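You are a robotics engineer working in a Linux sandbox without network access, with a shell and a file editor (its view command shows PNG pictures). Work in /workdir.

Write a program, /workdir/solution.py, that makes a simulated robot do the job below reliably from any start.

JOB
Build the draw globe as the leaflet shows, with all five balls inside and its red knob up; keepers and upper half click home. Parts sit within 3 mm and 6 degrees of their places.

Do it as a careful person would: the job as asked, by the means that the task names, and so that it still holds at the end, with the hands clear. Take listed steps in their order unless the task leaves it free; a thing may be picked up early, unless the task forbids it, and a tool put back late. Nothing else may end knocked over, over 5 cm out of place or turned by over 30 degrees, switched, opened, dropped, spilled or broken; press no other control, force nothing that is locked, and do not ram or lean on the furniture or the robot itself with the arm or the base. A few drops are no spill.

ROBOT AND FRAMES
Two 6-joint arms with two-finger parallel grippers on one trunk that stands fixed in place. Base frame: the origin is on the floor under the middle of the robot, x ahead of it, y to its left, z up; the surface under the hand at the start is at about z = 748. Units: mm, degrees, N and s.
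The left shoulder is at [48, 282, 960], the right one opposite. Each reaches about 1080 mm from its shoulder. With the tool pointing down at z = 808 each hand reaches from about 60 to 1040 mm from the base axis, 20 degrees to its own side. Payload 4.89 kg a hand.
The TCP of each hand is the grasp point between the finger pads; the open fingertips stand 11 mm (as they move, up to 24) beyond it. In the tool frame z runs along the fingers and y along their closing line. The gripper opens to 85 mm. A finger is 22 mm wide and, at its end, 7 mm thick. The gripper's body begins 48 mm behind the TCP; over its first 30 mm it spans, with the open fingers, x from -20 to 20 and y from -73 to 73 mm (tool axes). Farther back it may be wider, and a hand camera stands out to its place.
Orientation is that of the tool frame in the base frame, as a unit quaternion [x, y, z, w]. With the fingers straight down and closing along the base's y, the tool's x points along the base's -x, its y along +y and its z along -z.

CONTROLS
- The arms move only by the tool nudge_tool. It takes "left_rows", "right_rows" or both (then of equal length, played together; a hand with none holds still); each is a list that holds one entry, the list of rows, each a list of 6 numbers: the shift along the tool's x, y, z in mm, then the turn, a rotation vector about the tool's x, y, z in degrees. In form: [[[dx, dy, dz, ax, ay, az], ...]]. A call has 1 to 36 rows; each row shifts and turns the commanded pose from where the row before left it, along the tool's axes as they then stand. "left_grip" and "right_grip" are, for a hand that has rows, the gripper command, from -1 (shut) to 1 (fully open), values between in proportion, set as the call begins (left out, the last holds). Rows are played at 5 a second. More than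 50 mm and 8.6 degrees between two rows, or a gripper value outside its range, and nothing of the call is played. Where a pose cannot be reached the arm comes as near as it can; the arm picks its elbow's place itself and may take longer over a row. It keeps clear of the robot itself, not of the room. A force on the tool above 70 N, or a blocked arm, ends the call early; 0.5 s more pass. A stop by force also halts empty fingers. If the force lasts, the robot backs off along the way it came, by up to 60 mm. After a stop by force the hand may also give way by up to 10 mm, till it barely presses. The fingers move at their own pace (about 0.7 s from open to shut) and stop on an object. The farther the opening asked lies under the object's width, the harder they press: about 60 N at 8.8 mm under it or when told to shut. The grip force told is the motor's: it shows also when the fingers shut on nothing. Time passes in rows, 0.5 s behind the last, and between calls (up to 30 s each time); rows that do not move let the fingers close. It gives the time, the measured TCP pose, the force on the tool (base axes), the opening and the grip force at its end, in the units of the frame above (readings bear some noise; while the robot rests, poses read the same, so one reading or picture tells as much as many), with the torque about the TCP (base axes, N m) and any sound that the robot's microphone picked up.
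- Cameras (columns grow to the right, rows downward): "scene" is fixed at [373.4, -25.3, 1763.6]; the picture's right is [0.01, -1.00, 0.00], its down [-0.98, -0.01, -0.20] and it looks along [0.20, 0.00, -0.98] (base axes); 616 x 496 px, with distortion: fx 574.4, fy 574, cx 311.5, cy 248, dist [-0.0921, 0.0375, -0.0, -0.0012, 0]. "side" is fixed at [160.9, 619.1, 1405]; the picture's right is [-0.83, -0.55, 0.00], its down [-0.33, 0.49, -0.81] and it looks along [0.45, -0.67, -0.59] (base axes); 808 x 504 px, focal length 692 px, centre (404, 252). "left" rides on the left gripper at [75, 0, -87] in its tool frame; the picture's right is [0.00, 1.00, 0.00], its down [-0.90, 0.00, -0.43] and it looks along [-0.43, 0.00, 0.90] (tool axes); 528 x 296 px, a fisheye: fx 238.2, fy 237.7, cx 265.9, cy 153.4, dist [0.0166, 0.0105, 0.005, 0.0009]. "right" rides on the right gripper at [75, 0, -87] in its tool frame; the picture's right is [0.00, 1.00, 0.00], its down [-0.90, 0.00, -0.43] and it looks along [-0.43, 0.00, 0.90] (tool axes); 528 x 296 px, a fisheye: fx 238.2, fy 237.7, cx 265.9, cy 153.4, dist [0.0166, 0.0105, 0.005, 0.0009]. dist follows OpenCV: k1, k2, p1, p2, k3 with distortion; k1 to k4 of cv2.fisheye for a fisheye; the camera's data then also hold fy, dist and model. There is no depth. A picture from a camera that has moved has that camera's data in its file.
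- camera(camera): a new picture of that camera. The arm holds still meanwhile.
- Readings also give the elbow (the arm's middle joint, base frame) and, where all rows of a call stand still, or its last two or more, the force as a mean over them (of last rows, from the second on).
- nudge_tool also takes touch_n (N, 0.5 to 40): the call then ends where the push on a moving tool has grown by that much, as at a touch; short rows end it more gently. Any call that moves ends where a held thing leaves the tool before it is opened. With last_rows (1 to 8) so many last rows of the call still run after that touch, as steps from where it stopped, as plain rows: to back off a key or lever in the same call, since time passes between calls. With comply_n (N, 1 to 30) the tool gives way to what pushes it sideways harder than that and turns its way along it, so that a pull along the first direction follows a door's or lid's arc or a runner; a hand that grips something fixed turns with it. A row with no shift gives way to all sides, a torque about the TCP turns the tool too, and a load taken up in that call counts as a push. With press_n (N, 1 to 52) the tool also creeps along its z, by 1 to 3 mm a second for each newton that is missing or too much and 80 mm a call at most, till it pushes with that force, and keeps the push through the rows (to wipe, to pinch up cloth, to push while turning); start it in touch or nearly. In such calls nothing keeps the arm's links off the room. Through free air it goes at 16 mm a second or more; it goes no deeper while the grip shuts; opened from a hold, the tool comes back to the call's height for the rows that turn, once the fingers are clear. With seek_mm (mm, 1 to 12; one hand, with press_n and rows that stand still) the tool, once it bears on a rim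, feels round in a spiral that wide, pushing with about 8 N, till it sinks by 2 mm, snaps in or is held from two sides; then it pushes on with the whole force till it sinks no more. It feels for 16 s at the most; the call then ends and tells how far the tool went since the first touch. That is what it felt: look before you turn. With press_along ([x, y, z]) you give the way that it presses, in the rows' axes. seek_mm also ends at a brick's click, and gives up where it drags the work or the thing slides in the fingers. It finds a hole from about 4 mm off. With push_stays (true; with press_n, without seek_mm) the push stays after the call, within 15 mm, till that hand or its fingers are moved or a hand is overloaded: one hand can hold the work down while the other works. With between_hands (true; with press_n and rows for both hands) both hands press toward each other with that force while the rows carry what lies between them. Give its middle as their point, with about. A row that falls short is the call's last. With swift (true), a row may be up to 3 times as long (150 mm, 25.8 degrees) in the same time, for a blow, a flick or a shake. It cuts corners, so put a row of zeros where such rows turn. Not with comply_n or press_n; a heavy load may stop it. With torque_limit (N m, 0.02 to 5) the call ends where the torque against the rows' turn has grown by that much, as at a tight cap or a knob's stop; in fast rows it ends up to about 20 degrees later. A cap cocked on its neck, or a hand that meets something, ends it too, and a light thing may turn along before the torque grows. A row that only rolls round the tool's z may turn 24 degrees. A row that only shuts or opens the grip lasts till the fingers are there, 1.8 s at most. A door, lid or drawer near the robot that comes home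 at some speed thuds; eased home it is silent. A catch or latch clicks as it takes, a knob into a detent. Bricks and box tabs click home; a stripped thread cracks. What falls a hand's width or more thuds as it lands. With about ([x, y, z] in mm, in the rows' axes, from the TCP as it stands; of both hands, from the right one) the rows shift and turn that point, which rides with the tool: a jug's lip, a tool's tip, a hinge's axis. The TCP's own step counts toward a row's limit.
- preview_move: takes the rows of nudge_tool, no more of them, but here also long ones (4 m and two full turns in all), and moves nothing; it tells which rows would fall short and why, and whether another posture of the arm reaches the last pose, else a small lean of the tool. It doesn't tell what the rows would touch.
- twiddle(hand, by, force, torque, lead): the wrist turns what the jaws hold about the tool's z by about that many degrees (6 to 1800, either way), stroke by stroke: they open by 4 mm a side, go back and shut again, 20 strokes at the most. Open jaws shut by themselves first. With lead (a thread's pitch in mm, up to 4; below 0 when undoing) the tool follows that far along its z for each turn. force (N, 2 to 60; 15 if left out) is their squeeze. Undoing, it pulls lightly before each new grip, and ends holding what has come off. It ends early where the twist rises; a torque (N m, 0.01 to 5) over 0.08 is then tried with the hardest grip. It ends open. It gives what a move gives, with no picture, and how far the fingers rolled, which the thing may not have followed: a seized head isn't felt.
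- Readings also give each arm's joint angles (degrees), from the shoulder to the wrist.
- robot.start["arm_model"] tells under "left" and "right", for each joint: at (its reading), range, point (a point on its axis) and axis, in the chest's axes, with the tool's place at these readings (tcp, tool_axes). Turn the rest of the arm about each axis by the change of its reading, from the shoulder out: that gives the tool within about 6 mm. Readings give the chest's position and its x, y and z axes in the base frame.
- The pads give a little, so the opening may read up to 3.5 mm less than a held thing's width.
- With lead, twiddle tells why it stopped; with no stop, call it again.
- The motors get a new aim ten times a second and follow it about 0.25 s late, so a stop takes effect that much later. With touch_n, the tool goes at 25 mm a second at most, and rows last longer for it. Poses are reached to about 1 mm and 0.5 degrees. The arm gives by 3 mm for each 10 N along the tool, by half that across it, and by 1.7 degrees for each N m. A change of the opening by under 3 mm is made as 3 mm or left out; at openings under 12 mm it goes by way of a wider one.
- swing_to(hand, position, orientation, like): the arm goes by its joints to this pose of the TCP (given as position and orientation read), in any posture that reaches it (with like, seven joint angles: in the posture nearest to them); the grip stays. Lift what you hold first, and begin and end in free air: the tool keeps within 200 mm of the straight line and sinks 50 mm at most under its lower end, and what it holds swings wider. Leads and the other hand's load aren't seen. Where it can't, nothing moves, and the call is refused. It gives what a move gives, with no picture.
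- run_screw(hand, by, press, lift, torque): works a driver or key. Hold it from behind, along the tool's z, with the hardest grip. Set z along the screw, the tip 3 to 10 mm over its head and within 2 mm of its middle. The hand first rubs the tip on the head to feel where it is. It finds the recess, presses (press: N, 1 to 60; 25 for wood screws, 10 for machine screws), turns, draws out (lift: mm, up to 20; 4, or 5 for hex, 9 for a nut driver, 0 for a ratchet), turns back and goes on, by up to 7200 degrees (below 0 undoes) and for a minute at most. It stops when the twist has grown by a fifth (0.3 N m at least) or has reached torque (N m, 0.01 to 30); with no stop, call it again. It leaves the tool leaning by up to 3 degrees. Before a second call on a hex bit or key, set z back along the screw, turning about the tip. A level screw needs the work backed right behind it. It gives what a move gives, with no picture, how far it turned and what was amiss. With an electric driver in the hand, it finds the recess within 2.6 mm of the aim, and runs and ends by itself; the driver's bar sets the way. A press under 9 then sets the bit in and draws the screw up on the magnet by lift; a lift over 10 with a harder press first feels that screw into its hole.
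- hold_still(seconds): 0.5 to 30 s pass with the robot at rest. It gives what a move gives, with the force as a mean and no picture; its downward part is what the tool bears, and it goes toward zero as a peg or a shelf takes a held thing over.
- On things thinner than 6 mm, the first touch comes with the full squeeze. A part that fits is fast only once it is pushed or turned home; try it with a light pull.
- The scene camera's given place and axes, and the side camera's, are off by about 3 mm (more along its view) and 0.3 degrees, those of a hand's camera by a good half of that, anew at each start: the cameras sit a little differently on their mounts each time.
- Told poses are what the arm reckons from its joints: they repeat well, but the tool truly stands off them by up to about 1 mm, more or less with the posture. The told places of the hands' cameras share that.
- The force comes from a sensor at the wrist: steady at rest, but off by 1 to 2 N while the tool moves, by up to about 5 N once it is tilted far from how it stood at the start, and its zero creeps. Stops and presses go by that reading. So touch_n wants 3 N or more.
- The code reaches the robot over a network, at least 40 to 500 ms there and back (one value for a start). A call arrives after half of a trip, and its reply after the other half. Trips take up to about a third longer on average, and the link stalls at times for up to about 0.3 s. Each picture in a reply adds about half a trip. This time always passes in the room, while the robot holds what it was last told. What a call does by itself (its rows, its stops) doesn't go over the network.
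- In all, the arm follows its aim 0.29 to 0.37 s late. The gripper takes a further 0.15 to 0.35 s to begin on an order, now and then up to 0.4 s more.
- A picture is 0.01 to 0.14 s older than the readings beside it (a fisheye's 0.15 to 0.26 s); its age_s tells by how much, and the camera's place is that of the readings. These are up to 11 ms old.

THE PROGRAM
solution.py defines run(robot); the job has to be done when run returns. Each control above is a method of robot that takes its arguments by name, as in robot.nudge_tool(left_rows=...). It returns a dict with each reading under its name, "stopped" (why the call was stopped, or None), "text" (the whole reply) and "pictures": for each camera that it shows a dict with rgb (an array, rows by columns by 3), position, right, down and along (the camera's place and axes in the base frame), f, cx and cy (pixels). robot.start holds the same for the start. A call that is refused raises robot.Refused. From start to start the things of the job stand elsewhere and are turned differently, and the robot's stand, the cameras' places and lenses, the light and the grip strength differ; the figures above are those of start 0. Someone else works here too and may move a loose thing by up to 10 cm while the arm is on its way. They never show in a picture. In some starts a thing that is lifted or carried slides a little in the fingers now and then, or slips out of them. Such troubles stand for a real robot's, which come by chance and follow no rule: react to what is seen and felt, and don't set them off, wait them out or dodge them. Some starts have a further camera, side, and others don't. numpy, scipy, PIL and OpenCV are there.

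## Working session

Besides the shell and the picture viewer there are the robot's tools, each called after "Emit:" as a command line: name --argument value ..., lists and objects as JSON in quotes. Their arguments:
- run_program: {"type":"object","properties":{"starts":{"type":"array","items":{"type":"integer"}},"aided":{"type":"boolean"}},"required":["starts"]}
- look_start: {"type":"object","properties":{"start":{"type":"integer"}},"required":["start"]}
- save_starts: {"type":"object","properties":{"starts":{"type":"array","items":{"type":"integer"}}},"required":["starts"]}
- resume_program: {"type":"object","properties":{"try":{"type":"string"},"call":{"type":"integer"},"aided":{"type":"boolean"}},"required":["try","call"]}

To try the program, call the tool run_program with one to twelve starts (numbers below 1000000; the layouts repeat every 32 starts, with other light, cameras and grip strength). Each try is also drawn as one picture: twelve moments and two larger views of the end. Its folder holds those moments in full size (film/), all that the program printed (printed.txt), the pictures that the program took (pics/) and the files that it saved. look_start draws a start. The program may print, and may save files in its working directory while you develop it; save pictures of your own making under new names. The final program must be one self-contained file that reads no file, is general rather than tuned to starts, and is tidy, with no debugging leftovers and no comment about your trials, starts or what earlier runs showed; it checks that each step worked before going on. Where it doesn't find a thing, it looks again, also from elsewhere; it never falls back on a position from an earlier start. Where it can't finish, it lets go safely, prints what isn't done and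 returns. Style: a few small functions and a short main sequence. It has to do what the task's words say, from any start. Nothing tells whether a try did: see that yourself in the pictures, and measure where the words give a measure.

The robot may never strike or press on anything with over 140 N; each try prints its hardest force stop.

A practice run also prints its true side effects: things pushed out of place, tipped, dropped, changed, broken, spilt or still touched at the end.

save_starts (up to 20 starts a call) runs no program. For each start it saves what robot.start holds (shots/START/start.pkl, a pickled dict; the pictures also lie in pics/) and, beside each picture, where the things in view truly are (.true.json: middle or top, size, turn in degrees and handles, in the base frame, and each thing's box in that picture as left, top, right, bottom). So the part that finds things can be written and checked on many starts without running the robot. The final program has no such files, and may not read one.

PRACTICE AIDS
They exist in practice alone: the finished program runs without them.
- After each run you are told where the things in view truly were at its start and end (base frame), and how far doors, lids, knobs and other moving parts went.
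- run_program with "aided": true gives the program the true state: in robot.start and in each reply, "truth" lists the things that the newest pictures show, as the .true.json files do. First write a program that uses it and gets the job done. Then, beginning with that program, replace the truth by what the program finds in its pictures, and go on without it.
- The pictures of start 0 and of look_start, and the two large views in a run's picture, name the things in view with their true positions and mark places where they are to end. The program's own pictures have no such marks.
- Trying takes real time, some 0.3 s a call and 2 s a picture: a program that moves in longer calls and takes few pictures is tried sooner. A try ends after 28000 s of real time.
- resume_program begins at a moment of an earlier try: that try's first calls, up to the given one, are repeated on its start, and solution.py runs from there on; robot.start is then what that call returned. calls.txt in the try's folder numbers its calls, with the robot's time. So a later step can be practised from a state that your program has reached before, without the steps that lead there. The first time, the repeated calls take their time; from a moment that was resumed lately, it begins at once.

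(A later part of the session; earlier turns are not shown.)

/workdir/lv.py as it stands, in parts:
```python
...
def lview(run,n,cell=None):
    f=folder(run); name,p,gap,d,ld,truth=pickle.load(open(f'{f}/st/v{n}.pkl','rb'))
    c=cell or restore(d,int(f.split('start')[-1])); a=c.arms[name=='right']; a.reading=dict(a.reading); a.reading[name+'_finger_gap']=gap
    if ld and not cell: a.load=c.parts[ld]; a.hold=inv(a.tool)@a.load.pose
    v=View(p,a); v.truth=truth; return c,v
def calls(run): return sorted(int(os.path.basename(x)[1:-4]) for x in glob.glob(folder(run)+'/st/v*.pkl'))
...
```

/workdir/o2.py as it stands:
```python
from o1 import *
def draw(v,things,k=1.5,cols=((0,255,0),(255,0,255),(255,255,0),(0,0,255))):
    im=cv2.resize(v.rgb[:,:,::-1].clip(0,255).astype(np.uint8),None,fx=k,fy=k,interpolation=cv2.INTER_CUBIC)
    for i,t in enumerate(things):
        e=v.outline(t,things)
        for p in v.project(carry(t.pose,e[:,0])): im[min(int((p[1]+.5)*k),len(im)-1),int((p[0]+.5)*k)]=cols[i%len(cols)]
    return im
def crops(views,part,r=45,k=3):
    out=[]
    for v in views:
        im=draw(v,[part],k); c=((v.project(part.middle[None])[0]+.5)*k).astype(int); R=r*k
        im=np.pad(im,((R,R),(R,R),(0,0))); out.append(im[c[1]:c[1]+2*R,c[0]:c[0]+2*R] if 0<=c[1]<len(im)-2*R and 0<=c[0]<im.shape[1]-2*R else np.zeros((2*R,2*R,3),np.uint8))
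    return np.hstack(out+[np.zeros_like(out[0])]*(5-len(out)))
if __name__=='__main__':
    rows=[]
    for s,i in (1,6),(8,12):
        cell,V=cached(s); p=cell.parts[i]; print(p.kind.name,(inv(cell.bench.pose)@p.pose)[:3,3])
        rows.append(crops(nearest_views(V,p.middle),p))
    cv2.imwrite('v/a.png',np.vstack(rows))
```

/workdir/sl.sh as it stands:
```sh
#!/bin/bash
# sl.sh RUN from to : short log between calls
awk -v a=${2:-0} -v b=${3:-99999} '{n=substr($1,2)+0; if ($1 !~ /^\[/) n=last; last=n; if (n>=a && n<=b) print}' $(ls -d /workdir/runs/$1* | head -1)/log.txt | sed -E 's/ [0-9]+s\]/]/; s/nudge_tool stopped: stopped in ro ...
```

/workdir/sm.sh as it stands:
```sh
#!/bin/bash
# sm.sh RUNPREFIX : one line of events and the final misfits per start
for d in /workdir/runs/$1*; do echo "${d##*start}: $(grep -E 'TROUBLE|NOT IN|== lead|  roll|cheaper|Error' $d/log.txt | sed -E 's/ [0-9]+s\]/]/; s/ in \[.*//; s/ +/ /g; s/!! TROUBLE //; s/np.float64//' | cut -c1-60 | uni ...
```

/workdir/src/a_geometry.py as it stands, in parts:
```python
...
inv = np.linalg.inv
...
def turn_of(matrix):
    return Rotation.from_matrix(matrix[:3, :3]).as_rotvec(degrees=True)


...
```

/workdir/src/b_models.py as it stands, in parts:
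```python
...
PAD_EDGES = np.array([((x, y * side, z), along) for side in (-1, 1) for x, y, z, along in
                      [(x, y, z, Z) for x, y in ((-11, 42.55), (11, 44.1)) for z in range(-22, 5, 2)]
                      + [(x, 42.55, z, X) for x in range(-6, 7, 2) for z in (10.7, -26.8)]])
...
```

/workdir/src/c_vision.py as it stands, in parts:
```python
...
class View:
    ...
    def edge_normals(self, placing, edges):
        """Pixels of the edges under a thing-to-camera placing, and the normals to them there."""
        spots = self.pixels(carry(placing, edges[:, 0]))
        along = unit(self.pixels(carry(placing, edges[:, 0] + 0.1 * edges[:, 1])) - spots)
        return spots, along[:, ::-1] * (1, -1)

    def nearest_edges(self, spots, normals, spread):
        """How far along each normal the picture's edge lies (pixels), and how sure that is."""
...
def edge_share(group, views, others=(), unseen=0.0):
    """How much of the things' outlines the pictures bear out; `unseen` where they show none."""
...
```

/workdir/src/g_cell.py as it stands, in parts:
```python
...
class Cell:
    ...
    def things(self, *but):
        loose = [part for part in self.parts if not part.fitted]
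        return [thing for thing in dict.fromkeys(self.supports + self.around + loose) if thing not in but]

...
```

Emit:
run_program --starts '[96,97,100,101,104,105,109,112,121]' --aided true

```text
start 96: the program ran to its end; ended at 1397 s after 453 calls; force stops 0; side effects: globe upright0 on the floor; picture: runs/024_start96/film.png
truly, at the start (base frame, mm): draw globe base middle [664.0, 65.0, 752.0], turned -180.0 degrees; forked upright middle [617.0, 310.0, 807.0], turned -48.0 degrees; forked upright middle [539.0, -79.0, 799.0], turned -79.0 degrees; lower globe half middle [705.0, 238.0, 779.0], turned -90.0 degrees; number ball middle [488.0, -72.0, 747.0], turned -140.0 degrees; number ball middle [670.0, -113.0, 755.0], turned -159.0 degrees; number ball middle [550.0, -41.0, 747.0], turned -144.0 degrees; number ball middle [729.0, -286.0, 747.0], turned -175.0 degrees; number ball middle [586.0, -182.0, 755.0], turned -18.0 degrees; hand wheel middle [742.0, -49.0, 761.0], turned -46.0 degrees; axle keeper middle [483.0, 159.0, 756.0], turned -108.0 degrees; axle keeper middle [497.0, 99.0, 748.0], turned -70.0 degrees; upper globe half middle [710.0, -195.0, 785.0], turned -90.0 degrees; batter funnel middle [705.0, -415.0, 800.0], turned -90.0 degrees; drip catcher middle [580.0, -380.0, 761.0], turned -90.0 degrees; thumb nut middle [510.0, -380.0, 756.0], turned -90.0 degrees
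truly, at the end (base frame, mm): draw globe base middle [664.0, 65.0, 752.0], turned -180.0 degrees; forked upright middle [414.0, 103.0, 7.0], turned -83.0 degrees; forked upright middle [591.0, 65.0, 805.0], turned 0.0 degrees; lower globe half middle [705.0, 238.0, 779.0], turned -90.0 degrees; number ball middle [488.0, -72.0, 747.0], turned -140.0 degrees; number ball middle [670.0, -113.0, 755.0], turned -159.0 degrees; number ball middle [550.0, -41.0, 747.0], turned -144.0 degrees; number ball middle [729.0, -286.0, 747.0], turned -175.0 degrees; number ball middle [586.0, -182.0, 755.0], turned -18.0 degrees; hand wheel middle [742.0, -49.0, 761.0], turned -46.0 degrees; axle keeper middle [483.0, 159.0, 756.0], turned -108.0 degrees; axle keeper middle [497.0, 99.0, 748.0], turned -70.0 degrees; upper globe half middle [710.0, -195.0, 785.0], turned -90.0 degrees; folded blue t-shirt middle [606.0, 508.0, 791.0], turned -90.0 degrees; folded blue t-shirt middle [608.0, 515.0, 771.0], turned -89.0 degrees; bridge bar middle [510.0, -625.0, 754.0], turned -90.0 degrees
upright: it slipped out of the fingers
upright: it is not where it was
Not done: upright not fitted (1); lower half not fitted (1); keeper not fitted (2); hand wheel not fitted (1); ball not fitted (5); upper half not fitted (1)

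start 97: the program ran to its end; ended at 1525 s after 558 calls; force stops 0; side effects: none; picture: runs/024_start97/film.png
truly, at the start (base frame, mm): draw globe base middle [627.0, -23.0, 752.0], turned -92.0 degrees; forked upright middle [514.0, 329.0, 780.0], turned -92.0 degrees; forked upright middle [462.0, 174.0, 799.0], turned 114.0 degrees; lower globe half middle [705.0, 188.0, 779.0], turned -90.0 degrees; number ball middle [470.0, -120.0, 747.0], turned 157.0 degrees; number ball middle [454.0, -291.0, 747.0], turned 35.0 degrees; number ball middle [619.0, -160.0, 755.0], turned -151.0 degrees; number ball middle [439.0, 63.0, 747.0], turned 176.0 degrees; number ball middle [504.0, 49.0, 747.0], turned -70.0 degrees; hand wheel middle [526.0, -109.0, 761.0], turned -117.0 degrees; axle keeper middle [574.0, 265.0, 756.0], turned 49.0 degrees; axle keeper middle [747.0, 13.0, 748.0], turned 139.0 degrees; upper globe half middle [595.0, -261.0, 785.0], turned -177.0 degrees; batter funnel middle [705.0, -465.0, 800.0], turned -90.0 degrees; drip catcher middle [580.0, -430.0, 761.0], turned -90.0 degrees; thumb nut middle [510.0, -430.0, 756.0], turned -90.0 degrees
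truly, at the end (base frame, mm): draw globe base middle [625.0, -24.0, 752.0], turned -93.0 degrees; forked upright middle [622.0, -96.0, 805.0], turned 88.0 degrees; forked upright middle [629.0, 50.0, 805.0], turned 87.0 degrees; lower globe half middle [625.0, -22.0, 825.0], turned -93.0 degrees; number ball middle [632.0, -34.0, 813.0], turned -25.0 degrees; number ball middle [626.0, -9.0, 813.0], turned 111.0 degrees; number ball middle [638.0, -20.0, 813.0], turned 158.0 degrees; number ball middle [609.0, -21.0, 815.0], turned -45.0 degrees; number ball middle [623.0, -22.0, 818.0], turned -129.0 degrees; hand wheel middle [621.0, -115.0, 850.0], turned -93.0 degrees; axle keeper middle [622.0, -96.0, 867.0], turned -92.0 degrees; axle keeper middle [629.0, 50.0, 867.0], turned 85.0 degrees; upper globe half middle [626.0, -22.0, 888.0], turned 176.0 degrees; folded blue t-shirt middle [604.0, 457.0, 791.0], turned -90.0 degrees; thumb nut middle [510.0, -505.0, 756.0], turned -90.0 degrees; folded blue t-shirt middle [607.0, 464.0, 771.0], turned -89.0 degrees
upright: it is not seen in its place
lower half: it was moved
keeper: it was moved
keeper: it was moved
The draw globe is built.

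start 100: the program ran to its end; ended at 1191 s after 460 calls; force stops 0; side effects: none; picture: runs/024_start100/film.png
truly, at the start (base frame, mm): draw globe base middle [723.0, 79.0, 752.0], turned -13.0 degrees; forked upright middle [561.0, 410.0, 799.0], turned -10.0 degrees; forked upright middle [669.0, 303.0, 807.0], turned 31.0 degrees; lower globe half middle [755.0, 288.0, 779.0], turned -90.0 degrees; number ball middle [604.0, -101.0, 755.0], turned -48.0 degrees; number ball middle [787.0, -233.0, 747.0], turned 150.0 degrees; number ball middle [667.0, -178.0, 755.0], turned 165.0 degrees; number ball middle [574.0, 117.0, 747.0], turned 162.0 degrees; number ball middle [527.0, -14.0, 747.0], turned 58.0 degrees; hand wheel middle [519.0, 136.0, 761.0], turned 134.0 degrees; axle keeper middle [610.0, 313.0, 756.0], turned 6.0 degrees; axle keeper middle [675.0, 207.0, 756.0], turned -71.0 degrees; upper globe half middle [746.0, -139.0, 785.0], turned -89.0 degrees; batter funnel middle [755.0, -365.0, 800.0], turned -90.0 degrees; drip catcher middle [630.0, -330.0, 761.0], turned -90.0 degrees; thumb nut middle [560.0, -330.0, 756.0], turned -90.0 degrees
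truly, at the end (base frame, mm): draw globe base middle [723.0, 79.0, 752.0], turned -13.0 degrees; forked upright middle [652.0, 96.0, 805.0], turned 167.0 degrees; forked upright middle [794.0, 63.0, 805.0], turned -13.0 degrees; lower globe half middle [722.0, 81.0, 825.0], turned 167.0 degrees; number ball middle [722.0, 81.0, 820.0], turned -39.0 degrees; number ball middle [715.0, 69.0, 813.0], turned -88.0 degrees; number ball middle [735.0, 77.0, 813.0], turned 168.0 degrees; number ball middle [708.0, 83.0, 813.0], turned 150.0 degrees; number ball middle [728.0, 92.0, 813.0], turned -52.0 degrees; hand wheel middle [812.0, 58.0, 850.0], turned 167.0 degrees; axle keeper middle [794.0, 63.0, 867.0], turned 167.0 degrees; axle keeper middle [652.0, 96.0, 867.0], turned 167.0 degrees; upper globe half middle [721.0, 79.0, 888.0], turned -93.0 degrees; folded blue t-shirt middle [656.0, 558.0, 791.0], turned -90.0 degrees; bridge bar middle [560.0, -575.0, 754.0], turned -90.0 degrees; folded blue t-shirt middle [658.0, 565.0, 771.0], turned -89.0 degrees
keeper: it slid in the fingers
ball: it slipped out of the fingers
The draw globe is built.

start 101: the program ran to its end; ended at 1163 s after 458 calls; force stops 0; side effects: none; picture: runs/024_start101/film.png
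truly, at the start (base frame, mm): draw globe base middle [690.0, -70.0, 752.0], turned -90.0 degrees; forked upright middle [634.0, 79.0, 807.0], turned 93.0 degrees; forked upright middle [586.0, -136.0, 799.0], turned -51.0 degrees; lower globe half middle [755.0, 138.0, 779.0], turned -90.0 degrees; number ball middle [618.0, 139.0, 755.0], turned -169.0 degrees; number ball middle [598.0, -415.0, 747.0], turned -4.0 degrees; number ball middle [591.0, -17.0, 747.0], turned 62.0 degrees; number ball middle [496.0, -119.0, 747.0], turned 139.0 degrees; number ball middle [488.0, -250.0, 747.0], turned 162.0 degrees; hand wheel middle [656.0, 258.0, 761.0], turned 66.0 degrees; axle keeper middle [534.0, 245.0, 748.0], turned 76.0 degrees; axle keeper middle [574.0, 96.0, 756.0], turned -89.0 degrees; upper globe half middle [682.0, -279.0, 785.0], turned -91.0 degrees; folded blue t-shirt middle [656.0, 408.0, 791.0], turned -90.0 degrees; folded blue t-shirt middle [658.0, 415.0, 771.0], turned -89.0 degrees; thumb nut middle [560.0, -480.0, 756.0], turned -90.0 degrees
truly, at the end (base frame, mm): draw globe base middle [690.0, -70.0, 752.0], turned -90.0 degrees; forked upright middle [691.0, 3.0, 805.0], turned 90.0 degrees; forked upright middle [690.0, -143.0, 805.0], turned -90.0 degrees; lower globe half middle [692.0, -69.0, 825.0], turned -90.0 degrees; number ball middle [704.0, -75.0, 813.0], turned 56.0 degrees; number ball middle [686.0, -57.0, 813.0], turned -53.0 degrees; number ball middle [676.0, -78.0, 816.0], turned -59.0 degrees; number ball middle [689.0, -71.0, 813.0], turned 129.0 degrees; number ball middle [700.0, -60.0, 813.0], turned 172.0 degrees; hand wheel middle [691.0, -161.0, 850.0], turned 90.0 degrees; axle keeper middle [691.0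, 3.0, 867.0], turned 90.0 degrees; axle keeper middle [690.0, -143.0, 867.0], turned -90.0 degrees; upper globe half middle [689.0, -69.0, 888.0], turned -81.0 degrees; thumb nut middle [560.0, -555.0, 756.0], turned -90.0 degrees; thumb nut middle [560.0, -480.0, 756.0], turned -90.0 degrees; drip catcher middle [630.0, -480.0, 761.0], turned -90.0 degrees
hand wheel: it slid in the fingers
The draw globe is built.

start 104: the program ran to its end; ended at 1211 s after 454 calls; force stops 0; side effects: none; picture: runs/024_start104/film.png
truly, at the start (base frame, mm): draw globe base middle [690.0, 30.0, 752.0], turned -90.0 degrees; forked upright middle [654.0, 187.0, 807.0], turned 34.0 degrees; forked upright middle [594.0, 105.0, 799.0], turned 130.0 degrees; lower globe half middle [755.0, 238.0, 779.0], turned -90.0 degrees; number ball middle [588.0, -62.0, 747.0], turned -112.0 degrees; number ball middle [539.0, 113.0, 747.0], turned 35.0 degrees; number ball middle [497.0, -295.0, 747.0], turned 155.0 degrees; number ball middle [806.0, -16.0, 747.0], turned 38.0 degrees; number ball middle [506.0, -252.0, 747.0], turned 122.0 degrees; hand wheel middle [803.0, -49.0, 761.0], turned 87.0 degrees; axle keeper middle [507.0, -36.0, 748.0], turned 47.0 degrees; axle keeper middle [556.0, -73.0, 750.0], turned 62.0 degrees; upper globe half middle [720.0, -210.0, 785.0], turned 129.0 degrees; thumb nut middle [560.0, -380.0, 756.0], turned -90.0 degrees; drip catcher middle [630.0, -380.0, 761.0], turned -90.0 degrees; folded blue t-shirt middle [656.0, 508.0, 791.0], turned -90.0 degrees
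truly, at the end (base frame, mm): draw globe base middle [690.0, 30.0, 752.0], turned -90.0 degrees; forked upright middle [689.0, 103.0, 805.0], turned 90.0 degrees; forked upright middle [690.0, -43.0, 805.0], turned -90.0 degrees; lower globe half middle [690.0, 32.0, 825.0], turned -90.0 degrees; number ball middle [692.0, 28.0, 813.0], turned -20.0 degrees; number ball middle [706.0, 31.0, 815.0], turned 130.0 degrees; number ball middle [682.0, 43.0, 813.0], turned -175.0 degrees; number ball middle [697.0, 43.0, 813.0], turned -52.0 degrees; number ball middle [677.0, 29.0, 813.0], turned -28.0 degrees; hand wheel middle [690.0, -60.0, 850.0], turned 90.0 degrees; axle keeper middle [690.0, -43.0, 867.0], turned -90.0 degrees; axle keeper middle [689.0, 103.0, 867.0], turned 90.0 degrees; upper globe half middle [690.0, 32.0, 888.0], turned 139.0 degrees; folded blue t-shirt middle [656.0, 508.0, 791.0], turned -90.0 degrees; bridge bar middle [560.0, -625.0, 754.0], turned -90.0 degrees; thumb nut middle [560.0, -455.0, 756.0], turned -90.0 degrees
upright: it slipped out of the fingers
upright: it slid in the fingers
keeper: it was moved
The draw globe is built.

start 105: the program ran to its end; ended at 1162 s after 464 calls; force stops 0; side effects: none; picture: runs/024_start105/film.png
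truly, at the start (base frame, mm): draw globe base middle [590.0, 30.0, 752.0], turned -90.0 degrees; forked upright middle [681.0, 46.0, 799.0], turned 134.0 degrees; forked upright middle [473.0, 109.0, 799.0], turned 153.0 degrees; lower globe half middle [655.0, 238.0, 779.0], turned -90.0 degrees; number ball middle [456.0, 7.0, 751.0], turned -124.0 degrees; number ball middle [396.0, 7.0, 747.0], turned -113.0 degrees; number ball middle [719.0, -30.0, 747.0], turned -52.0 degrees; number ball middle [549.0, -289.0, 747.0], turned -102.0 degrees; number ball middle [421.0, -277.0, 747.0], turned -30.0 degrees; hand wheel middle [434.0, -52.0, 761.0], turned -103.0 degrees; axle keeper middle [762.0, 287.0, 748.0], turned 157.0 degrees; axle keeper middle [422.0, 224.0, 755.0], turned -180.0 degrees; upper globe half middle [583.0, -161.0, 785.0], turned -11.0 degrees; batter funnel middle [655.0, -415.0, 800.0], turned -90.0 degrees; folded blue t-shirt middle [556.0, 508.0, 791.0], turned -90.0 degrees; folded blue t-shirt middle [558.0, 515.0, 771.0], turned -89.0 degrees
truly, at the end (base frame, mm): draw globe base middle [591.0, 30.0, 752.0], turned -90.0 degrees; forked upright middle [591.0, -43.0, 805.0], turned 90.0 degrees; forked upright middle [591.0, 103.0, 805.0], turned 90.0 degrees; lower globe half middle [592.0, 31.0, 825.0], turned -90.0 degrees; number ball middle [600.0, 22.0, 813.0], turned 28.0 degrees; number ball middle [586.0, 19.0, 813.0], turned 1.0 degrees; number ball middle [578.0, 32.0, 813.0], turned 52.0 degrees; number ball middle [601.0, 37.0, 813.0], turned -107.0 degrees; number ball middle [588.0, 44.0, 813.0], turned -162.0 degrees; hand wheel middle [592.0, -61.0, 850.0], turned -90.0 degrees; axle keeper middle [591.0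, 103.0, 867.0], turned 90.0 degrees; axle keeper middle [591.0, -43.0, 867.0], turned -90.0 degrees; upper globe half middle [591.0, 31.0, 888.0], turned -9.0 degrees; folded blue t-shirt middle [556.0, 508.0, 791.0], turned -90.0 degrees; folded blue t-shirt middle [558.0, 515.0, 771.0], turned -89.0 degrees; bridge bar middle [460.0, -625.0, 754.0], turned -90.0 degrees
The draw globe is built.

start 109: the program ran to its end; ended at 1166 s after 471 calls; force stops 0; side effects: none; picture: runs/024_start109/film.png
truly, at the start (base frame, mm): draw globe base middle [690.0, 130.0, 752.0], turned -90.0 degrees; forked upright middle [579.0, 412.0, 807.0], turned -40.0 degrees; forked upright middle [542.0, 301.0, 807.0], turned 163.0 degrees; lower globe half middle [755.0, 338.0, 779.0], turned -90.0 degrees; number ball middle [581.0, -82.0, 755.0], turned -114.0 degrees; number ball middle [608.0, 218.0, 747.0], turned -45.0 degrees; number ball middle [518.0, 75.0, 747.0], turned 177.0 degrees; number ball middle [600.0, -14.0, 755.0], turned 5.0 degrees; number ball middle [731.0, -163.0, 755.0], turned -30.0 degrees; hand wheel middle [568.0, 66.0, 761.0], turned 4.0 degrees; axle keeper middle [659.0, 358.0, 756.0], turned 147.0 degrees; axle keeper middle [610.0, 106.0, 748.0], turned 172.0 degrees; upper globe half middle [715.0, -76.0, 785.0], turned -3.0 degrees; folded blue t-shirt middle [656.0, 608.0, 791.0], turned -90.0 degrees; folded blue t-shirt middle [658.0, 615.0, 771.0], turned -89.0 degrees; folded blue t-shirt middle [646.0, 609.0, 750.0], turned -91.0 degrees
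truly, at the end (base frame, mm): draw globe base middle [691.0, 129.0, 752.0], turned -90.0 degrees; forked upright middle [691.0, 203.0, 805.0], turned -90.0 degrees; forked upright middle [691.0, 57.0, 805.0], turned 90.0 degrees; lower globe half middle [691.0, 131.0, 825.0], turned -90.0 degrees; number ball middle [691.0, 118.0, 813.0], turned -173.0 degrees; number ball middle [703.0, 126.0, 813.0], turned -16.0 degrees; number ball middle [678.0, 127.0, 813.0], turned 117.0 degrees; number ball middle [697.0, 140.0, 813.0], turned 89.0 degrees; number ball middle [682.0, 141.0, 813.0], turned 8.0 degrees; hand wheel middle [690.0, 39.0, 850.0], turned 90.0 degrees; axle keeper middle [691.0, 203.0, 867.0], turned 90.0 degrees; axle keeper middle [691.0, 57.0, 867.0], turned -90.0 degrees; upper globe half middle [691.0, 131.0, 888.0], turned 26.0 degrees; bridge bar middle [560.0, -525.0, 754.0], turned -90.0 degrees; folded blue t-shirt middle [656.0, 608.0, 791.0], turned -90.0 degrees; folded blue t-shirt middle [658.0, 615.0, 771.0], turned -89.0 degrees
keeper: it slipped out of the fingers
keeper: it slid in the fingers
The draw globe is built.

start 112: the program ran to its end; ended at 1264 s after 465 calls; force stops 0; side effects: none; picture: runs/024_start112/film.png
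truly, at the start (base frame, mm): draw globe base middle [667.0, -26.0, 752.0], turned -90.0 degrees; forked upright middle [839.0, -108.0, 799.0], turned -167.0 degrees; forked upright middle [871.0, 52.0, 799.0], turned 92.0 degrees; lower globe half middle [645.0, -238.0, 779.0], turned 90.0 degrees; number ball middle [814.0, 288.0, 747.0], turned -82.0 degrees; number ball middle [758.0, 45.0, 747.0], turned 71.0 degrees; number ball middle [826.0, 32.0, 747.0], turned 51.0 degrees; number ball middle [912.0, -75.0, 747.0], turned -165.0 degrees; number ball middle [590.0, 275.0, 747.0], turned -38.0 degrees; hand wheel middle [898.0, 2.0, 761.0], turned -145.0 degrees; axle keeper middle [782.0, 1.0, 748.0], turned -45.0 degrees; axle keeper middle [784.0, -60.0, 748.0], turned 22.0 degrees; upper globe half middle [685.0, 202.0, 785.0], turned 1.0 degrees; batter funnel middle [645.0, 415.0, 800.0], turned 90.0 degrees; draw globe leaflet middle [461.0, 6.0, 873.0], turned 90.0 degrees; drip catcher middle [770.0, 380.0, 761.0], turned 90.0 degrees
truly, at the end (base frame, mm): draw globe base middle [668.0, -23.0, 752.0], turned -90.0 degrees; forked upright middle [668.0, -96.0, 805.0], turned -90.0 degrees; forked upright middle [667.0, 50.0, 805.0], turned 90.0 degrees; lower globe half middle [669.0, -22.0, 825.0], turned 91.0 degrees; number ball middle [668.0, -35.0, 813.0], turned 4.0 degrees; number ball middle [655.0, -21.0, 813.0], turned -153.0 degrees; number ball middle [669.0, -22.0, 820.0], turned 135.0 degrees; number ball middle [672.0, -9.0, 813.0], turned 147.0 degrees; number ball middle [682.0, -25.0, 813.0], turned -51.0 degrees; hand wheel middle [669.0, -114.0, 850.0], turned -89.0 degrees; axle keeper middle [667.0, 50.0, 867.0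], turned 90.0 degrees; axle keeper middle [668.0, -96.0, 867.0], turned -89.0 degrees; upper globe half middle [667.0, -22.0, 888.0], turned -12.0 degrees; batter dispenser leaflet middle [459.0, 625.0, 873.0], turned 90.0 degrees; batter funnel middle [645.0, 415.0, 800.0], turned 90.0 degrees; square post middle [620.0, 795.0, 829.0], turned 90.0 degrees
The draw globe is built.

start 121: the program ran to its end; ended at 1024 s after 384 calls; force stops 0; side effects: none; picture: runs/024_start121/film.png
truly, at the start (base frame, mm): draw globe base middle [691.0, -28.0, 752.0], turned -91.0 degrees; forked upright middle [619.0, 133.0, 807.0], turned -81.0 degrees; forked upright middle [614.0, 226.0, 807.0], turned 152.0 degrees; lower globe half middle [755.0, 188.0, 779.0], turned -90.0 degrees; number ball middle [636.0, -173.0, 755.0], turned 116.0 degrees; number ball middle [592.0, -197.0, 755.0], turned 66.0 degrees; number ball middle [493.0, -143.0, 747.0], turned -24.0 degrees; number ball middle [573.0, 122.0, 755.0], turned -128.0 degrees; number ball middle [747.0, -350.0, 747.0], turned -10.0 degrees; hand wheel middle [571.0, -97.0, 761.0], turned 121.0 degrees; axle keeper middle [598.0, 45.0, 748.0], turned 105.0 degrees; axle keeper middle [531.0, 243.0, 756.0], turned 174.0 degrees; upper globe half middle [760.0, -245.0, 785.0], turned -90.0 degrees; batter funnel middle [755.0, -465.0, 800.0], turned -90.0 degrees; drip catcher middle [630.0, -430.0, 761.0], turned -90.0 degrees; thumb nut middle [560.0, -430.0, 756.0], turned -90.0 degrees
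truly, at the end (base frame, mm): draw globe base middle [692.0, -28.0, 752.0], turned -91.0 degrees; forked upright middle [691.0, -101.0, 805.0], turned -91.0 degrees; forked upright middle [694.0, 45.0, 805.0], turned 89.0 degrees; lower globe half middle [693.0, -27.0, 825.0], turned -91.0 degrees; number ball middle [706.0, -29.0, 813.0], turned 176.0 degrees; number ball middle [685.0, -18.0, 813.0], turned 85.0 degrees; number ball middle [682.0, -33.0, 813.0], turned -144.0 degrees; number ball middle [695.0, -39.0, 813.0], turned 93.0 degrees; number ball middle [700.0, -15.0, 813.0], turned -22.0 degrees; hand wheel middle [690.0, -119.0, 850.0], turned -91.0 degrees; axle keeper middle [691.0, -101.0, 867.0], turned -91.0 degrees; axle keeper middle [694.0, 45.0, 867.0], turned 89.0 degrees; upper globe half middle [693.0, -27.0, 888.0], turned -78.0 degrees; thumb nut middle [560.0, -505.0, 756.0], turned -90.0 degrees; folded blue t-shirt middle [656.0, 458.0, 791.0], turned -90.0 degrees; bridge bar middle [560.0, -675.0, 754.0], turned -90.0 degrees
The draw globe is built.
```

```bash
cd /workdir; ./sm.sh 024 | cut -c1-420; W=170 ./sl.sh 024_start96 40 90; cat tr.py | head -20
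```

```text
100: [133] it slid in the fingers;[227] == lead lower half [ 2.4 -0.6 -0.0];[242] == lead hand wheel [-8.0 1.9 0.0];[334] it slipped out of the fingers;[444] == lead hand wheel [-7.7 1.8 0.0];  real 1758s cpu 235s rss 388
101: [148] cheaper 11.1 5.8;[227] it slid in the fingers;[260] == lead lower half [-0.0 -2.2 0.0];[276] == lead hand wheel [ 0.0 7.6 -0.0];  real 1748s cpu 245s rss 387
104: [81] it slipped out of the fingers;[106] it slid in the fingers;[202] cheaper 22.0 6.4;[205] it was moved;[219] cheaper 22.0 8.8;  real 1874s cpu 292s rss 382
105: [121] cheaper 22.0 10.9;[142] cheaper 11.1 5.8;[196] cheaper 14.0 6.3;[432] == lead upper half [ 0.0 -1.7 0.0];[448] == lead hand wheel [-0.0 9.2 -0.0];  real 1719s cpu 233s rss 406
109: [155] it slipped out of the fingers;[163] cheaper 22.0 10.8;[195] it slid in the fingers;[233] roll ((2.061197481595649), array([ 8.3, -8.3, 0.0]));[444] it is not where it was;  real 1714s cpu 246s rss 380
112: [122] cheaper 22.0 5.8;[175] cheaper 22.0 10.9;[257] == lead lower half [ 0.0 -2.7 -0.0];[272] == lead hand wheel [-0.1 10.6 0.0];[449] == lead hand wheel [-0.1 8.6 0.0];  real 1840s cpu 245s rss 388
121: [147] cheaper 22.0 10.4;  real 1528s cpu 208s rss 386
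96: [56] it slipped out of the fingers;[76] it is not where it was;  real 2341s cpu 720s rss 424
97: [101] it is not seen in its place;[122] it was moved;[148] == lead lower half [ 0.2 3.7 -0.0];[170] cheaper 11.3 5.8;[201] it was moved;[255] cheaper 22.0 10.4;[311] == lead lower half [ 0.1 3.3 -0.0];[501] it is not where it was;[501] == lead lower half [ 0.0 0.4 -0.0];[543] == lead hand wheel [ 0.3 7.7 -0.0];  real 2219s cpu 323s rss 387
[40] calib [-0.6 0.2 1.5 0.1 -0.1 -0.1 -1.0 0.4 0.7] [-0.4 0.9 -0.4 -0.1 -0.1 0.2 -0.0 0.8 -0.9] err[-0.1 0.1 0.0] tilt 0/0 yaw -180/-180.0
[40] stock bas[24 35 0] upp[70 -225 8] low[65 208 65] upr[-101 -109 0] upr[-23 280 8] han[101 -79 22] kee[-144 73 8] kee[-160 126 16] bal[-54 -212 15] bal[88 -316 8] bal[
[40] == upright (real 420s cpu 87s)
[47] like relocate upright 0.82 err[-0.3 0.5 -0.1] tilt 0/1 yaw -48/-48.0
[47] pick left cost 0.0 tilt 0/0 w 14 at [-22.8 280.4 8.0] up [0.0 -0.0 1.0]
[50] there True upright edge 0.51 err[-0.3 0.4 -0.1] tilt 0/1 yaw -48/-48.0
[55] held gap 13.9
[56] nudge_tool stopped: stopped in row 21 (left hand): the held thing left the tool | heard: thud
[56] !! TROUBLE it slipped out of the fingers in ['fit_one', 'insert', 'go', 'play']
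[57] | heard: thud
[58] == upright (real 492s cpu 89s)
[64] like relocate upright 0.12 err[61.7 223.4 7.9] tilt 0/0 yaw -0/-79.0
[70] like inspect ball 0.77 err[0.2 0.0 0.5] tilt 0/0 yaw 0/-144.0
[70] like relocate upright 0.16 err[-122.5 77.9 0.2] tilt 177/0 yaw 91/-79.0
[76] like inspect ball 0.67 err[0.2 0.0 0.5] tilt 0/0 yaw 0/-144.0
[76] like relocate upright 0.42 err[-113.6 -8.5 -42.5] tilt 90/0 yaw 0/-79.0
[76] !! TROUBLE it is not where it was in ['g', 'fit_one', 'fetch', 'inspect']
[76] == upright (real 596s cpu 123s)
[83] like relocate upright 1.07 err[0.6 -0.5 -0.1] tilt 0/0 yaw -79/-79.0
[83] pick right cost 0.0 tilt 0/0 w 14 at [-100.7 -109.4 0.0] up [0.0 0.0 1.0]
[86] there True upright edge 0.67 err[0.6 -0.5 -0.1] tilt 0/0 yaw -79/-79.0
"""tr.py RUN call... : logged truth in the base's frame"""
import pickle,sys,glob,numpy as np
np.set_printoptions(precision=1,suppress=True,linewidth=200)
f=sorted(glob.glob(f'/workdir/runs/{sys.argv[1]}*'))[0]; C=sorted(int(x.split('/v')[-1][:-4]) for x in glob.glob(f+'/st/v*.pkl'))
B=None
for n in C:
    T=pickle.load(open(f'{f}/st/v{n}.pkl','rb'))[5]
    B=([t for t in T if t['name']=='draw globe base'] or [B])[0]
    if str(n) not in sys.argv[2:] and not(n==C[-1] and len(sys.argv)==2): continue
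    a=np.radians(B['yaw']); R=np.array([[np.cos(a),np.sin(a),0],[-np.sin(a),np.cos(a),0],[0,0,1]]); o=np.array([*B['centre'][:2],740])
    print(n,'base',B['centre'],B['yaw'],*[f"{t['name'].split()[-1 if 'half' not in t['name'] else 0][:3]}{R@(t['centre']-o)}t{t.get('tilt')}" for t in T if t is not B and np.hypot(*(t['centre']-o)[:2])<110])
```

View /workdir/runs/024_start96/film.png

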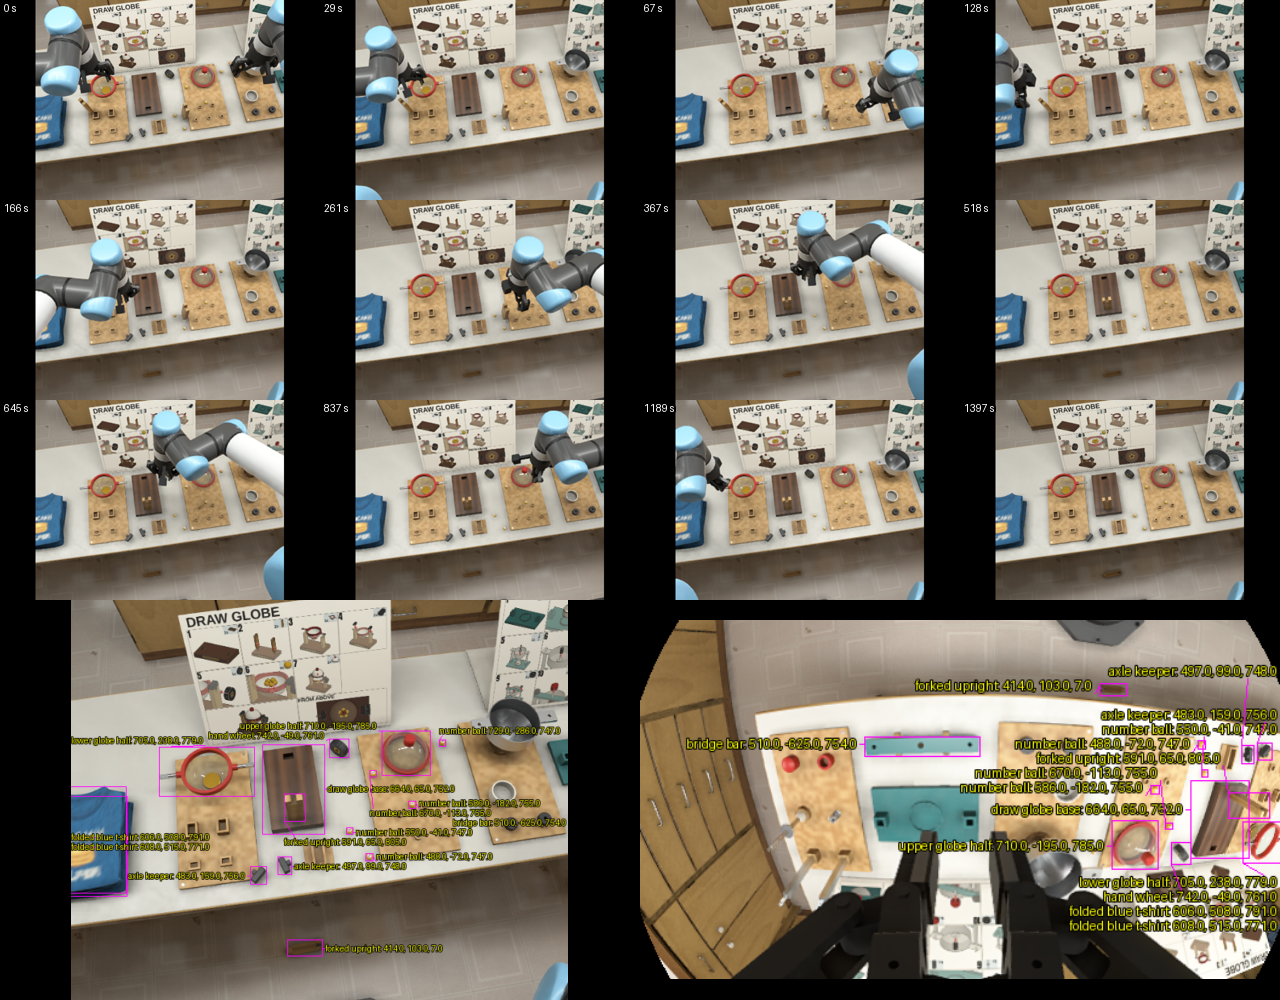

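```bash
cd /workdir && W=150 ./sl.sh 024_start97 76 215 | grep -vE "touch$|like follow|held gap" | head -70
```

```text
[76] there True upright edge 0.30 err[-2.5 -0.9 1.6] tilt 53/55 yaw 92/-92.0
[88] globe upr[0.7 0.8] base moved [0.0 -0.7 -0.3]
[91] sighted 0.21 [-0.0 -0.4 0.0] err[-1.4 -1.7 2.1] tilt 1/2 yaw -92/86.0
[93] short 19.8 F [1.4 0.1 2.6]
[94] nudge_tool stopped: stopped in row 6 (left hand): it sank and bears again, or is held from two sides
[94] press 10 moved [-1.5 -1.5 -17.4] clicked False
[95] press 10 moved [0.1 0.4 -0.1] clicked False
[101] globe upr[-0.3 0.2] upr[1.6 0.5] base moved [0.6 -1.2 -0.6]
[101] like confirm upright 0.72 err[-1.2 -0.1 0.1] tilt 1/0 yaw -92/87.0
[101] !! TROUBLE it is not seen in its place in ['repeat', 'g', 'fit_one', 'confirm']
[101] == upright (real 657s cpu 102s)
[108] like relocate upright 0.96 err[-0.5 0.0 0.6] tilt 0/0 yaw -92/87.0
[112] globe upr[0.0 0.3] upr[0.4 0.3] base moved [-0.3 0.6 -0.1]
[112] == lower half (real 701s cpu 110s)
[119] like relocate lower half 0.71 err[-0.5 -0.9 4.8] tilt 0/0 yaw 90/-90.0
[119] pick left cost 0.0 tilt 0/0 w 8.0 at [63.9 208.8 68.4] up [0.0 0.0 1.0]
[122] there False lower half edge 0.23 err[-0.6 -1.5 4.5] tilt 0/0 yaw 90/-90.0
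[122] !! TROUBLE it was moved in ['fit_one', 'fetch', 'g', 'pick_up']
[124] == lower half (real 754s cpu 122s)
[130] like relocate lower half 0.74 err[-0.2 -0.6 4.5] tilt 0/0 yaw 90/-90.0
[130] pick left cost 0.0 tilt 0/0 w 8.0 at [64.2 208.8 68.0] up [-0.0 0.0 1.0]
[133] there True lower half edge 0.29 err[-0.2 -1.1 4.5] tilt 0/0 yaw 90/-90.0
[140] sighted 0.40 [-0.2 -2.2 0.1] err[-2.2 -0.8 4.2] tilt 0/1 yaw 87/-91.0
[142] short 3.4 F [0.4 0.8 -0.7]
[148] globe low[3.7 0.5] upr[-0.1 -0.1] upr[1.4 0.3] base moved [0.3 -0.5 0.1]
[148] like confirm lower half 0.81 err[-0.9 -2.3 0.8] tilt 1/1 yaw -92/-93.0
[148] == lead lower half [0.2 3.7 -0.0]
[152] sighted 0.31 [1.0 1.5 0.3] 
[164] globe low[-1.8 0.7] upr[-0.1 0.3] upr[-0.2 0.4] base moved [-0.3 0.4 -0.0]
[164] like confirm lower half 1.26 err[0.0 -0.5 0.5] tilt 0/1 yaw -92/-92.0
[164] == keeper (real 914s cpu 154s)
[170] like relocate keeper 0.84 err[-3.8 1.0 1.1] tilt 90/90 yaw -117/49.0
[170] cheaper 11.3 5.8
[177] like relocate keeper 0.68 err[-3.9 0.4 1.8] tilt 90/90 yaw -119/49.0
[177] pick left cost 5.8 tilt 6/0 w 34.0 at [-70.8 286.7 17.8] up [1.0 0.1 -0.0]
[180] there True keeper edge 0.27 err[-3.5 0.1 1.4] tilt 90/90 yaw -118/49.0
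[188] short -4.1 F [0.1 0.3 0.5]
[192] == keeper (real 1021s cpu 170s)
[198] like relocate keeper 0.64 err[-1.1 -1.4 0.9] tilt 90/90 yaw -88/0.0
[198] pick left cost 5.9 tilt 45/45 w 34.0 at [-90.1 259.8 17.1] up [-1.0 -0.1 0.0]
[201] there False keeper edge 0.20 err[-1.1 -1.7 1.9] tilt 86/90 yaw 126/0.0
[201] !! TROUBLE it was moved in ['fit_one', 'fetch', 'g', 'pick_up']
[203] == keeper (real 1051s cpu 175s)
[209] like relocate keeper 0.67 err[-1.1 -1.4 0.9] tilt 90/90 yaw 91/0.0
[209] pick left cost 6.9 tilt 60/30 w 34.0 at [-90.3 259.9 16.9] up [-1.0 -0.1 0.0]
[212] there False keeper edge 0.16 err[-1.2 -1.8 0.0] tilt 90/90 yaw 133/0.0
[212] !! TROUBLE it was moved in ['fit_one', 'fetch', 'g', 'pick_up']
[214] == keeper (real 1090s cpu 185s)
```

```bash
cd /workdir && W=170 ./sl.sh 024_start97 290 600 | grep -E "globe|lead|TROUB|half|wheel|snap" | head -50; for s in 97 100 101 104 105 109 112 121; do python tr.py 024_start$s | sed -E 's/ bal\[[^]]*\]t[0-9]+//g; s/ +/ /g'; done
```

```text
[291] globe low[0.4 0.5] upr[-0.5 -0.2] upr[1.2 0.1] kee[0.1 -0.2] base moved [0.5 -0.8 0.1]
[305] | heard: snap
[311] globe low[3.3 0.7] upr[-0.1 -0.5] upr[1.7 0.3] kee[2.2 -0.4] kee[1.6 0.6] base moved [0.6 0.0 0.0]
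[311] == lead lower half [0.1 3.3 -0.0]
[327] globe low[-1.8 0.5] upr[-0.3 0.1] upr[-0.1 0.5] kee[-0.4 0.1] kee[-0.3 0.6] base moved [-0.3 0.4 -0.1]
[327] like confirm lower half 1.24 err[0.1 -0.2 0.5] tilt 0/0 yaw -92/-92.0
[327] == hand wheel (real 1486s cpu 239s)
[333] like relocate hand wheel 1.15 err[0.4 -0.6 0.6] tilt 90/0 yaw -117/-117.0
[336] there True hand wheel edge 0.62 err[0.4 -0.5 0.6] tilt 90/0 yaw -117/-117.0
[354] globe low[-1.5 0.5] upr[1.0 0.5] upr[-0.3 0.5] han[-0.7 1.2] kee[0.2 0.4] kee[-0.2 0.6] base moved [-1.5 0.2 0.0]
[354] like confirm hand wheel 1.10 err[0.2 -0.2 -0.0] tilt 1/0 yaw -92/-92.0
[455] globe low[0.4 0.2] upr[1.8 0.2] upr[1.0 0.1] han[-1.6 2.6] kee[-2.3 -0.4] kee[2.4 0.3] base moved [0.3 -0.5 0.0]
[501] !! TROUBLE it is not where it was in ['g', 'fit_one', 'search', 'inspect']
[501] == lead lower half [0.0 0.4 -0.0]
[517] globe low[-0.7 0.0] upr[1.1 -0.1] upr[-0.0 0.6] han[-0.6 -0.5] kee[-0.1 -0.1] kee[0.0 0.8] base moved [-0.9 0.2 0.0]
[517] like confirm lower half 1.08 err[-0.6 -0.2 0.5] tilt 0/0 yaw -92/-93.0
[517] == upper half (real 2033s cpu 300s)
[523] like relocate upper half 1.01 err[-0.0 -0.2 0.2] tilt 0/0 yaw -55/-177.0
[526] there True upper half edge 0.50 err[0.1 -0.2 -0.1] tilt 0/0 yaw -55/-177.0
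[537] | heard: snap
[543] globe low[-1.2 0.4] upr[-1.4 -0.1] upr[-0.3 0.4] han[1.7 0.1] kee[0.8 0.2] kee[-0.5 0.6] upp[-1.4 0.4] base moved [0.4 0.1 -0.1]
[543] == lead hand wheel [0.3 7.7 -0.0]
[557] globe low[-1.6 0.4] upr[0.1 0.3] upr[-0.1 0.5] han[-0.1 0.5] kee[0.8 0.1] kee[-0.3 0.4] upp[-1.6 0.4] base moved [-0.3 0.1 0.0]
[557] like confirm hand wheel 1.31 err[0.4 0.6 0.0] tilt 2/1 yaw -92/-93.0
557 base [625.0, -24.0, 752.0] -93.0 upr[72.1 0.8 65. ]t0 upr[-74.1 0.1 65. ]t0 low[-2. -0.1 85. ]t1 whe[ 91.1 0.8 110. ]t1 kee[ 72.1 0.8 127. ]t0 kee[-74.1 0.1 127. ]t0 upp[ -2. 0.9 148. ]t1
459 base [723.0, 79.0, 752.0] -13.0 upr[-73. 0.6 65. ]t0 upr[72.8 0.4 65. ]t0 low[-1.4 1.7 85. ]t1 whe[ 91.4 -0.4 110. ]t1 kee[ 72.8 0.4 127. ]t0 kee[-73. 0.6 127. ]t0 upp[ -1.9 -0.4 148. ]t1
457 base [690.0, -70.0, 752.0] -90.0 upr[-73. 1. 65.]t0 upr[73. -0. 65.]t0 low[-1. 2. 85.]t2 whe[ 91. 1. 110.]t2 kee[-73. 1. 127.]t0 kee[ 73. -0. 127.]t0 upp[ -1. -1. 148.]t2
453 base [690.0, 30.0, 752.0] -90.0 upr[-73. -1. 65.]t0 upr[73. -0. 65.]t0 low[-2. 0. 85.]t0 whe[ 90. -0. 110.]t0 kee[ 73. -0. 127.]t0 kee[-73. -1. 127.]t0 upp[ -2. 0. 148.]t0
463 base [591.0, 30.0, 752.0] -90.0 upr[73. -0. 65.]t0 upr[-73. 0. 65.]t0 low[-1. 1. 85.]t1 whe[ 91. 1. 110.]t1 kee[-73. 0. 127.]t0 kee[ 73. -0. 127.]t0 upp[ -1. 0. 148.]t1
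470 base [691.0, 129.0, 752.0] -90.0 upr[-74. 0. 65.]t0 upr[72. -0. 65.]t0 low[-2. 0. 85.]t0 whe[ 90. -1. 110.]t0 kee[-74. 0. 127.]t0 kee[ 72. -0. 127.]t0 upp[ -2. 0. 148.]t0
464 base [668.0, -23.0, 752.0] -90.0 upr[73. -0. 65.]t0 upr[-73. -1. 65.]t0 low[-1. 1. 85.]t1 whe[ 91. 1. 110.]t1 kee[-73. -1. 127.]t0 kee[ 73. -0. 127.]t0 upp[ -1. -1. 148.]t1
383 base [692.0, -28.0, 752.0] -91.0 upr[73. 0.3 65. ]t0 upr[-73. 0.7 65. ]t0 low[-1. 1. 85.]t0 whe[ 91. -0.4 110. ]t0 kee[ 73. 0.3 127. ]t0 kee[-73. 0.7 127. ]t0 upp[ -1. 1. 148.]t0
```

```bash
cd /workdir && grep -h calib runs/024*/log.txt | sed 's/.*calib//; s/err.*//; s/  */ /g'; cat > r8.py <<'E'
from lv import *
np.set_printoptions(precision=2,suppress=True,linewidth=200)
def delta(a, b): e = inv(a) @ b; return np.r_[e[:3, 3], turn_of(e)]
for run in sys.argv[1:]:
    C=calls(run); c,_=lview(run,min(n for n in C if n>42)); 
    for a in c.arms:
        V=[v for v in (lview(run,n,c)[1] for n in C if n<=40) if v.arm is a]
        w=[v.nearest_edges(*v.edge_normals(inv(a.mount),PAD_EDGES),0.8)[1].mean() for v in V]
        print(run,a.name,'pads %.2f bench %.2f base %.2f'%(np.mean(w),edge_share([c.bench],V,c.things()),edge_share([c.base],V,c.things())),end=' | ')
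    print()
E
python r8.py 024_start97 024_start96 024_start100 024_start101; python lv.py 024_start97 9 13 119 122
```

```text
 [ 0.9 0.4 1.9 -0.1 0.1 -0.1 -0.9 -1.4 1.0] [ 1.1 0.9 1.5 -0.2 -0.0 0.1 -1.9 -0.2 -1.0] 
 [ 0.1 -0.2 0.9 0.1 0.4 -0.1 1.8 -0.5 0.4] [-0.3 -0.1 -2.1 -0.1 0.3 -0.2 -0.8 -1.2 -0.6] 
 [ 2.0 1.2 3.8 0.1 0.2 -0.3 -1.2 -0.1 1.6] [-2.4 -0.0 1.7 -0.2 0.2 -0.1 -0.2 -1.8 0.3] 
 [ 1.2 1.8 -0.4 0.1 -0.0 -0.1 -1.1 -0.8 0.7] [ 0.9 0.8 1.2 -0.1 0.1 -0.0 0.7 -1.5 0.0] 
 [ 2.5 -0.3 4.1 -0.0 0.3 0.1 -2.1 -2.3 0.5] [ 1.1 -0.9 3.2 0.0 0.3 -0.0 -0.6 -1.0 -0.0] 
 [ 2.0 1.7 0.8 0.2 0.4 -0.1 -1.1 -2.1 1.4] [-1.4 0.8 -1.7 -0.3 0.2 -0.1 -0.2 -2.2 -2.1] 
 [ 2.7 2.8 0.2 0.0 0.1 -0.2 1.1 -1.6 2.0] [ 1.7 -0.1 0.0 0.0 -0.0 -0.0 0.3 -1.0 -0.6] 
 [-0.6 0.2 1.5 0.1 -0.1 -0.1 -1.0 0.4 0.7] [-0.4 0.9 -0.4 -0.1 -0.1 0.2 -0.0 0.8 -0.9] 
 [-1.5 1.6 0.8 0.8 0.7 -0.0 0.1 0.1 4.3] [-0.3 1.0 -3.5 -0.2 0.2 0.0 0.6 -2.1 -0.2] 
024_start97 left pads 0.51 bench 0.40 base 0.62 | 024_start97 right pads 0.91 bench 0.54 base 0.78 | 
024_start96 left pads 0.91 bench 0.62 base 0.76 | 024_start96 right pads 0.91 bench 0.64 base 0.80 | 
024_start100 left pads 0.91 bench 0.64 base 0.76 | 024_start100 right pads 0.92 bench 0.67 base 0.78 | 
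024_start101 left pads 0.90 bench 0.61 base 0.78 | 024_start101 right pads 0.92 bench 0.58 base 0.76 | 
```

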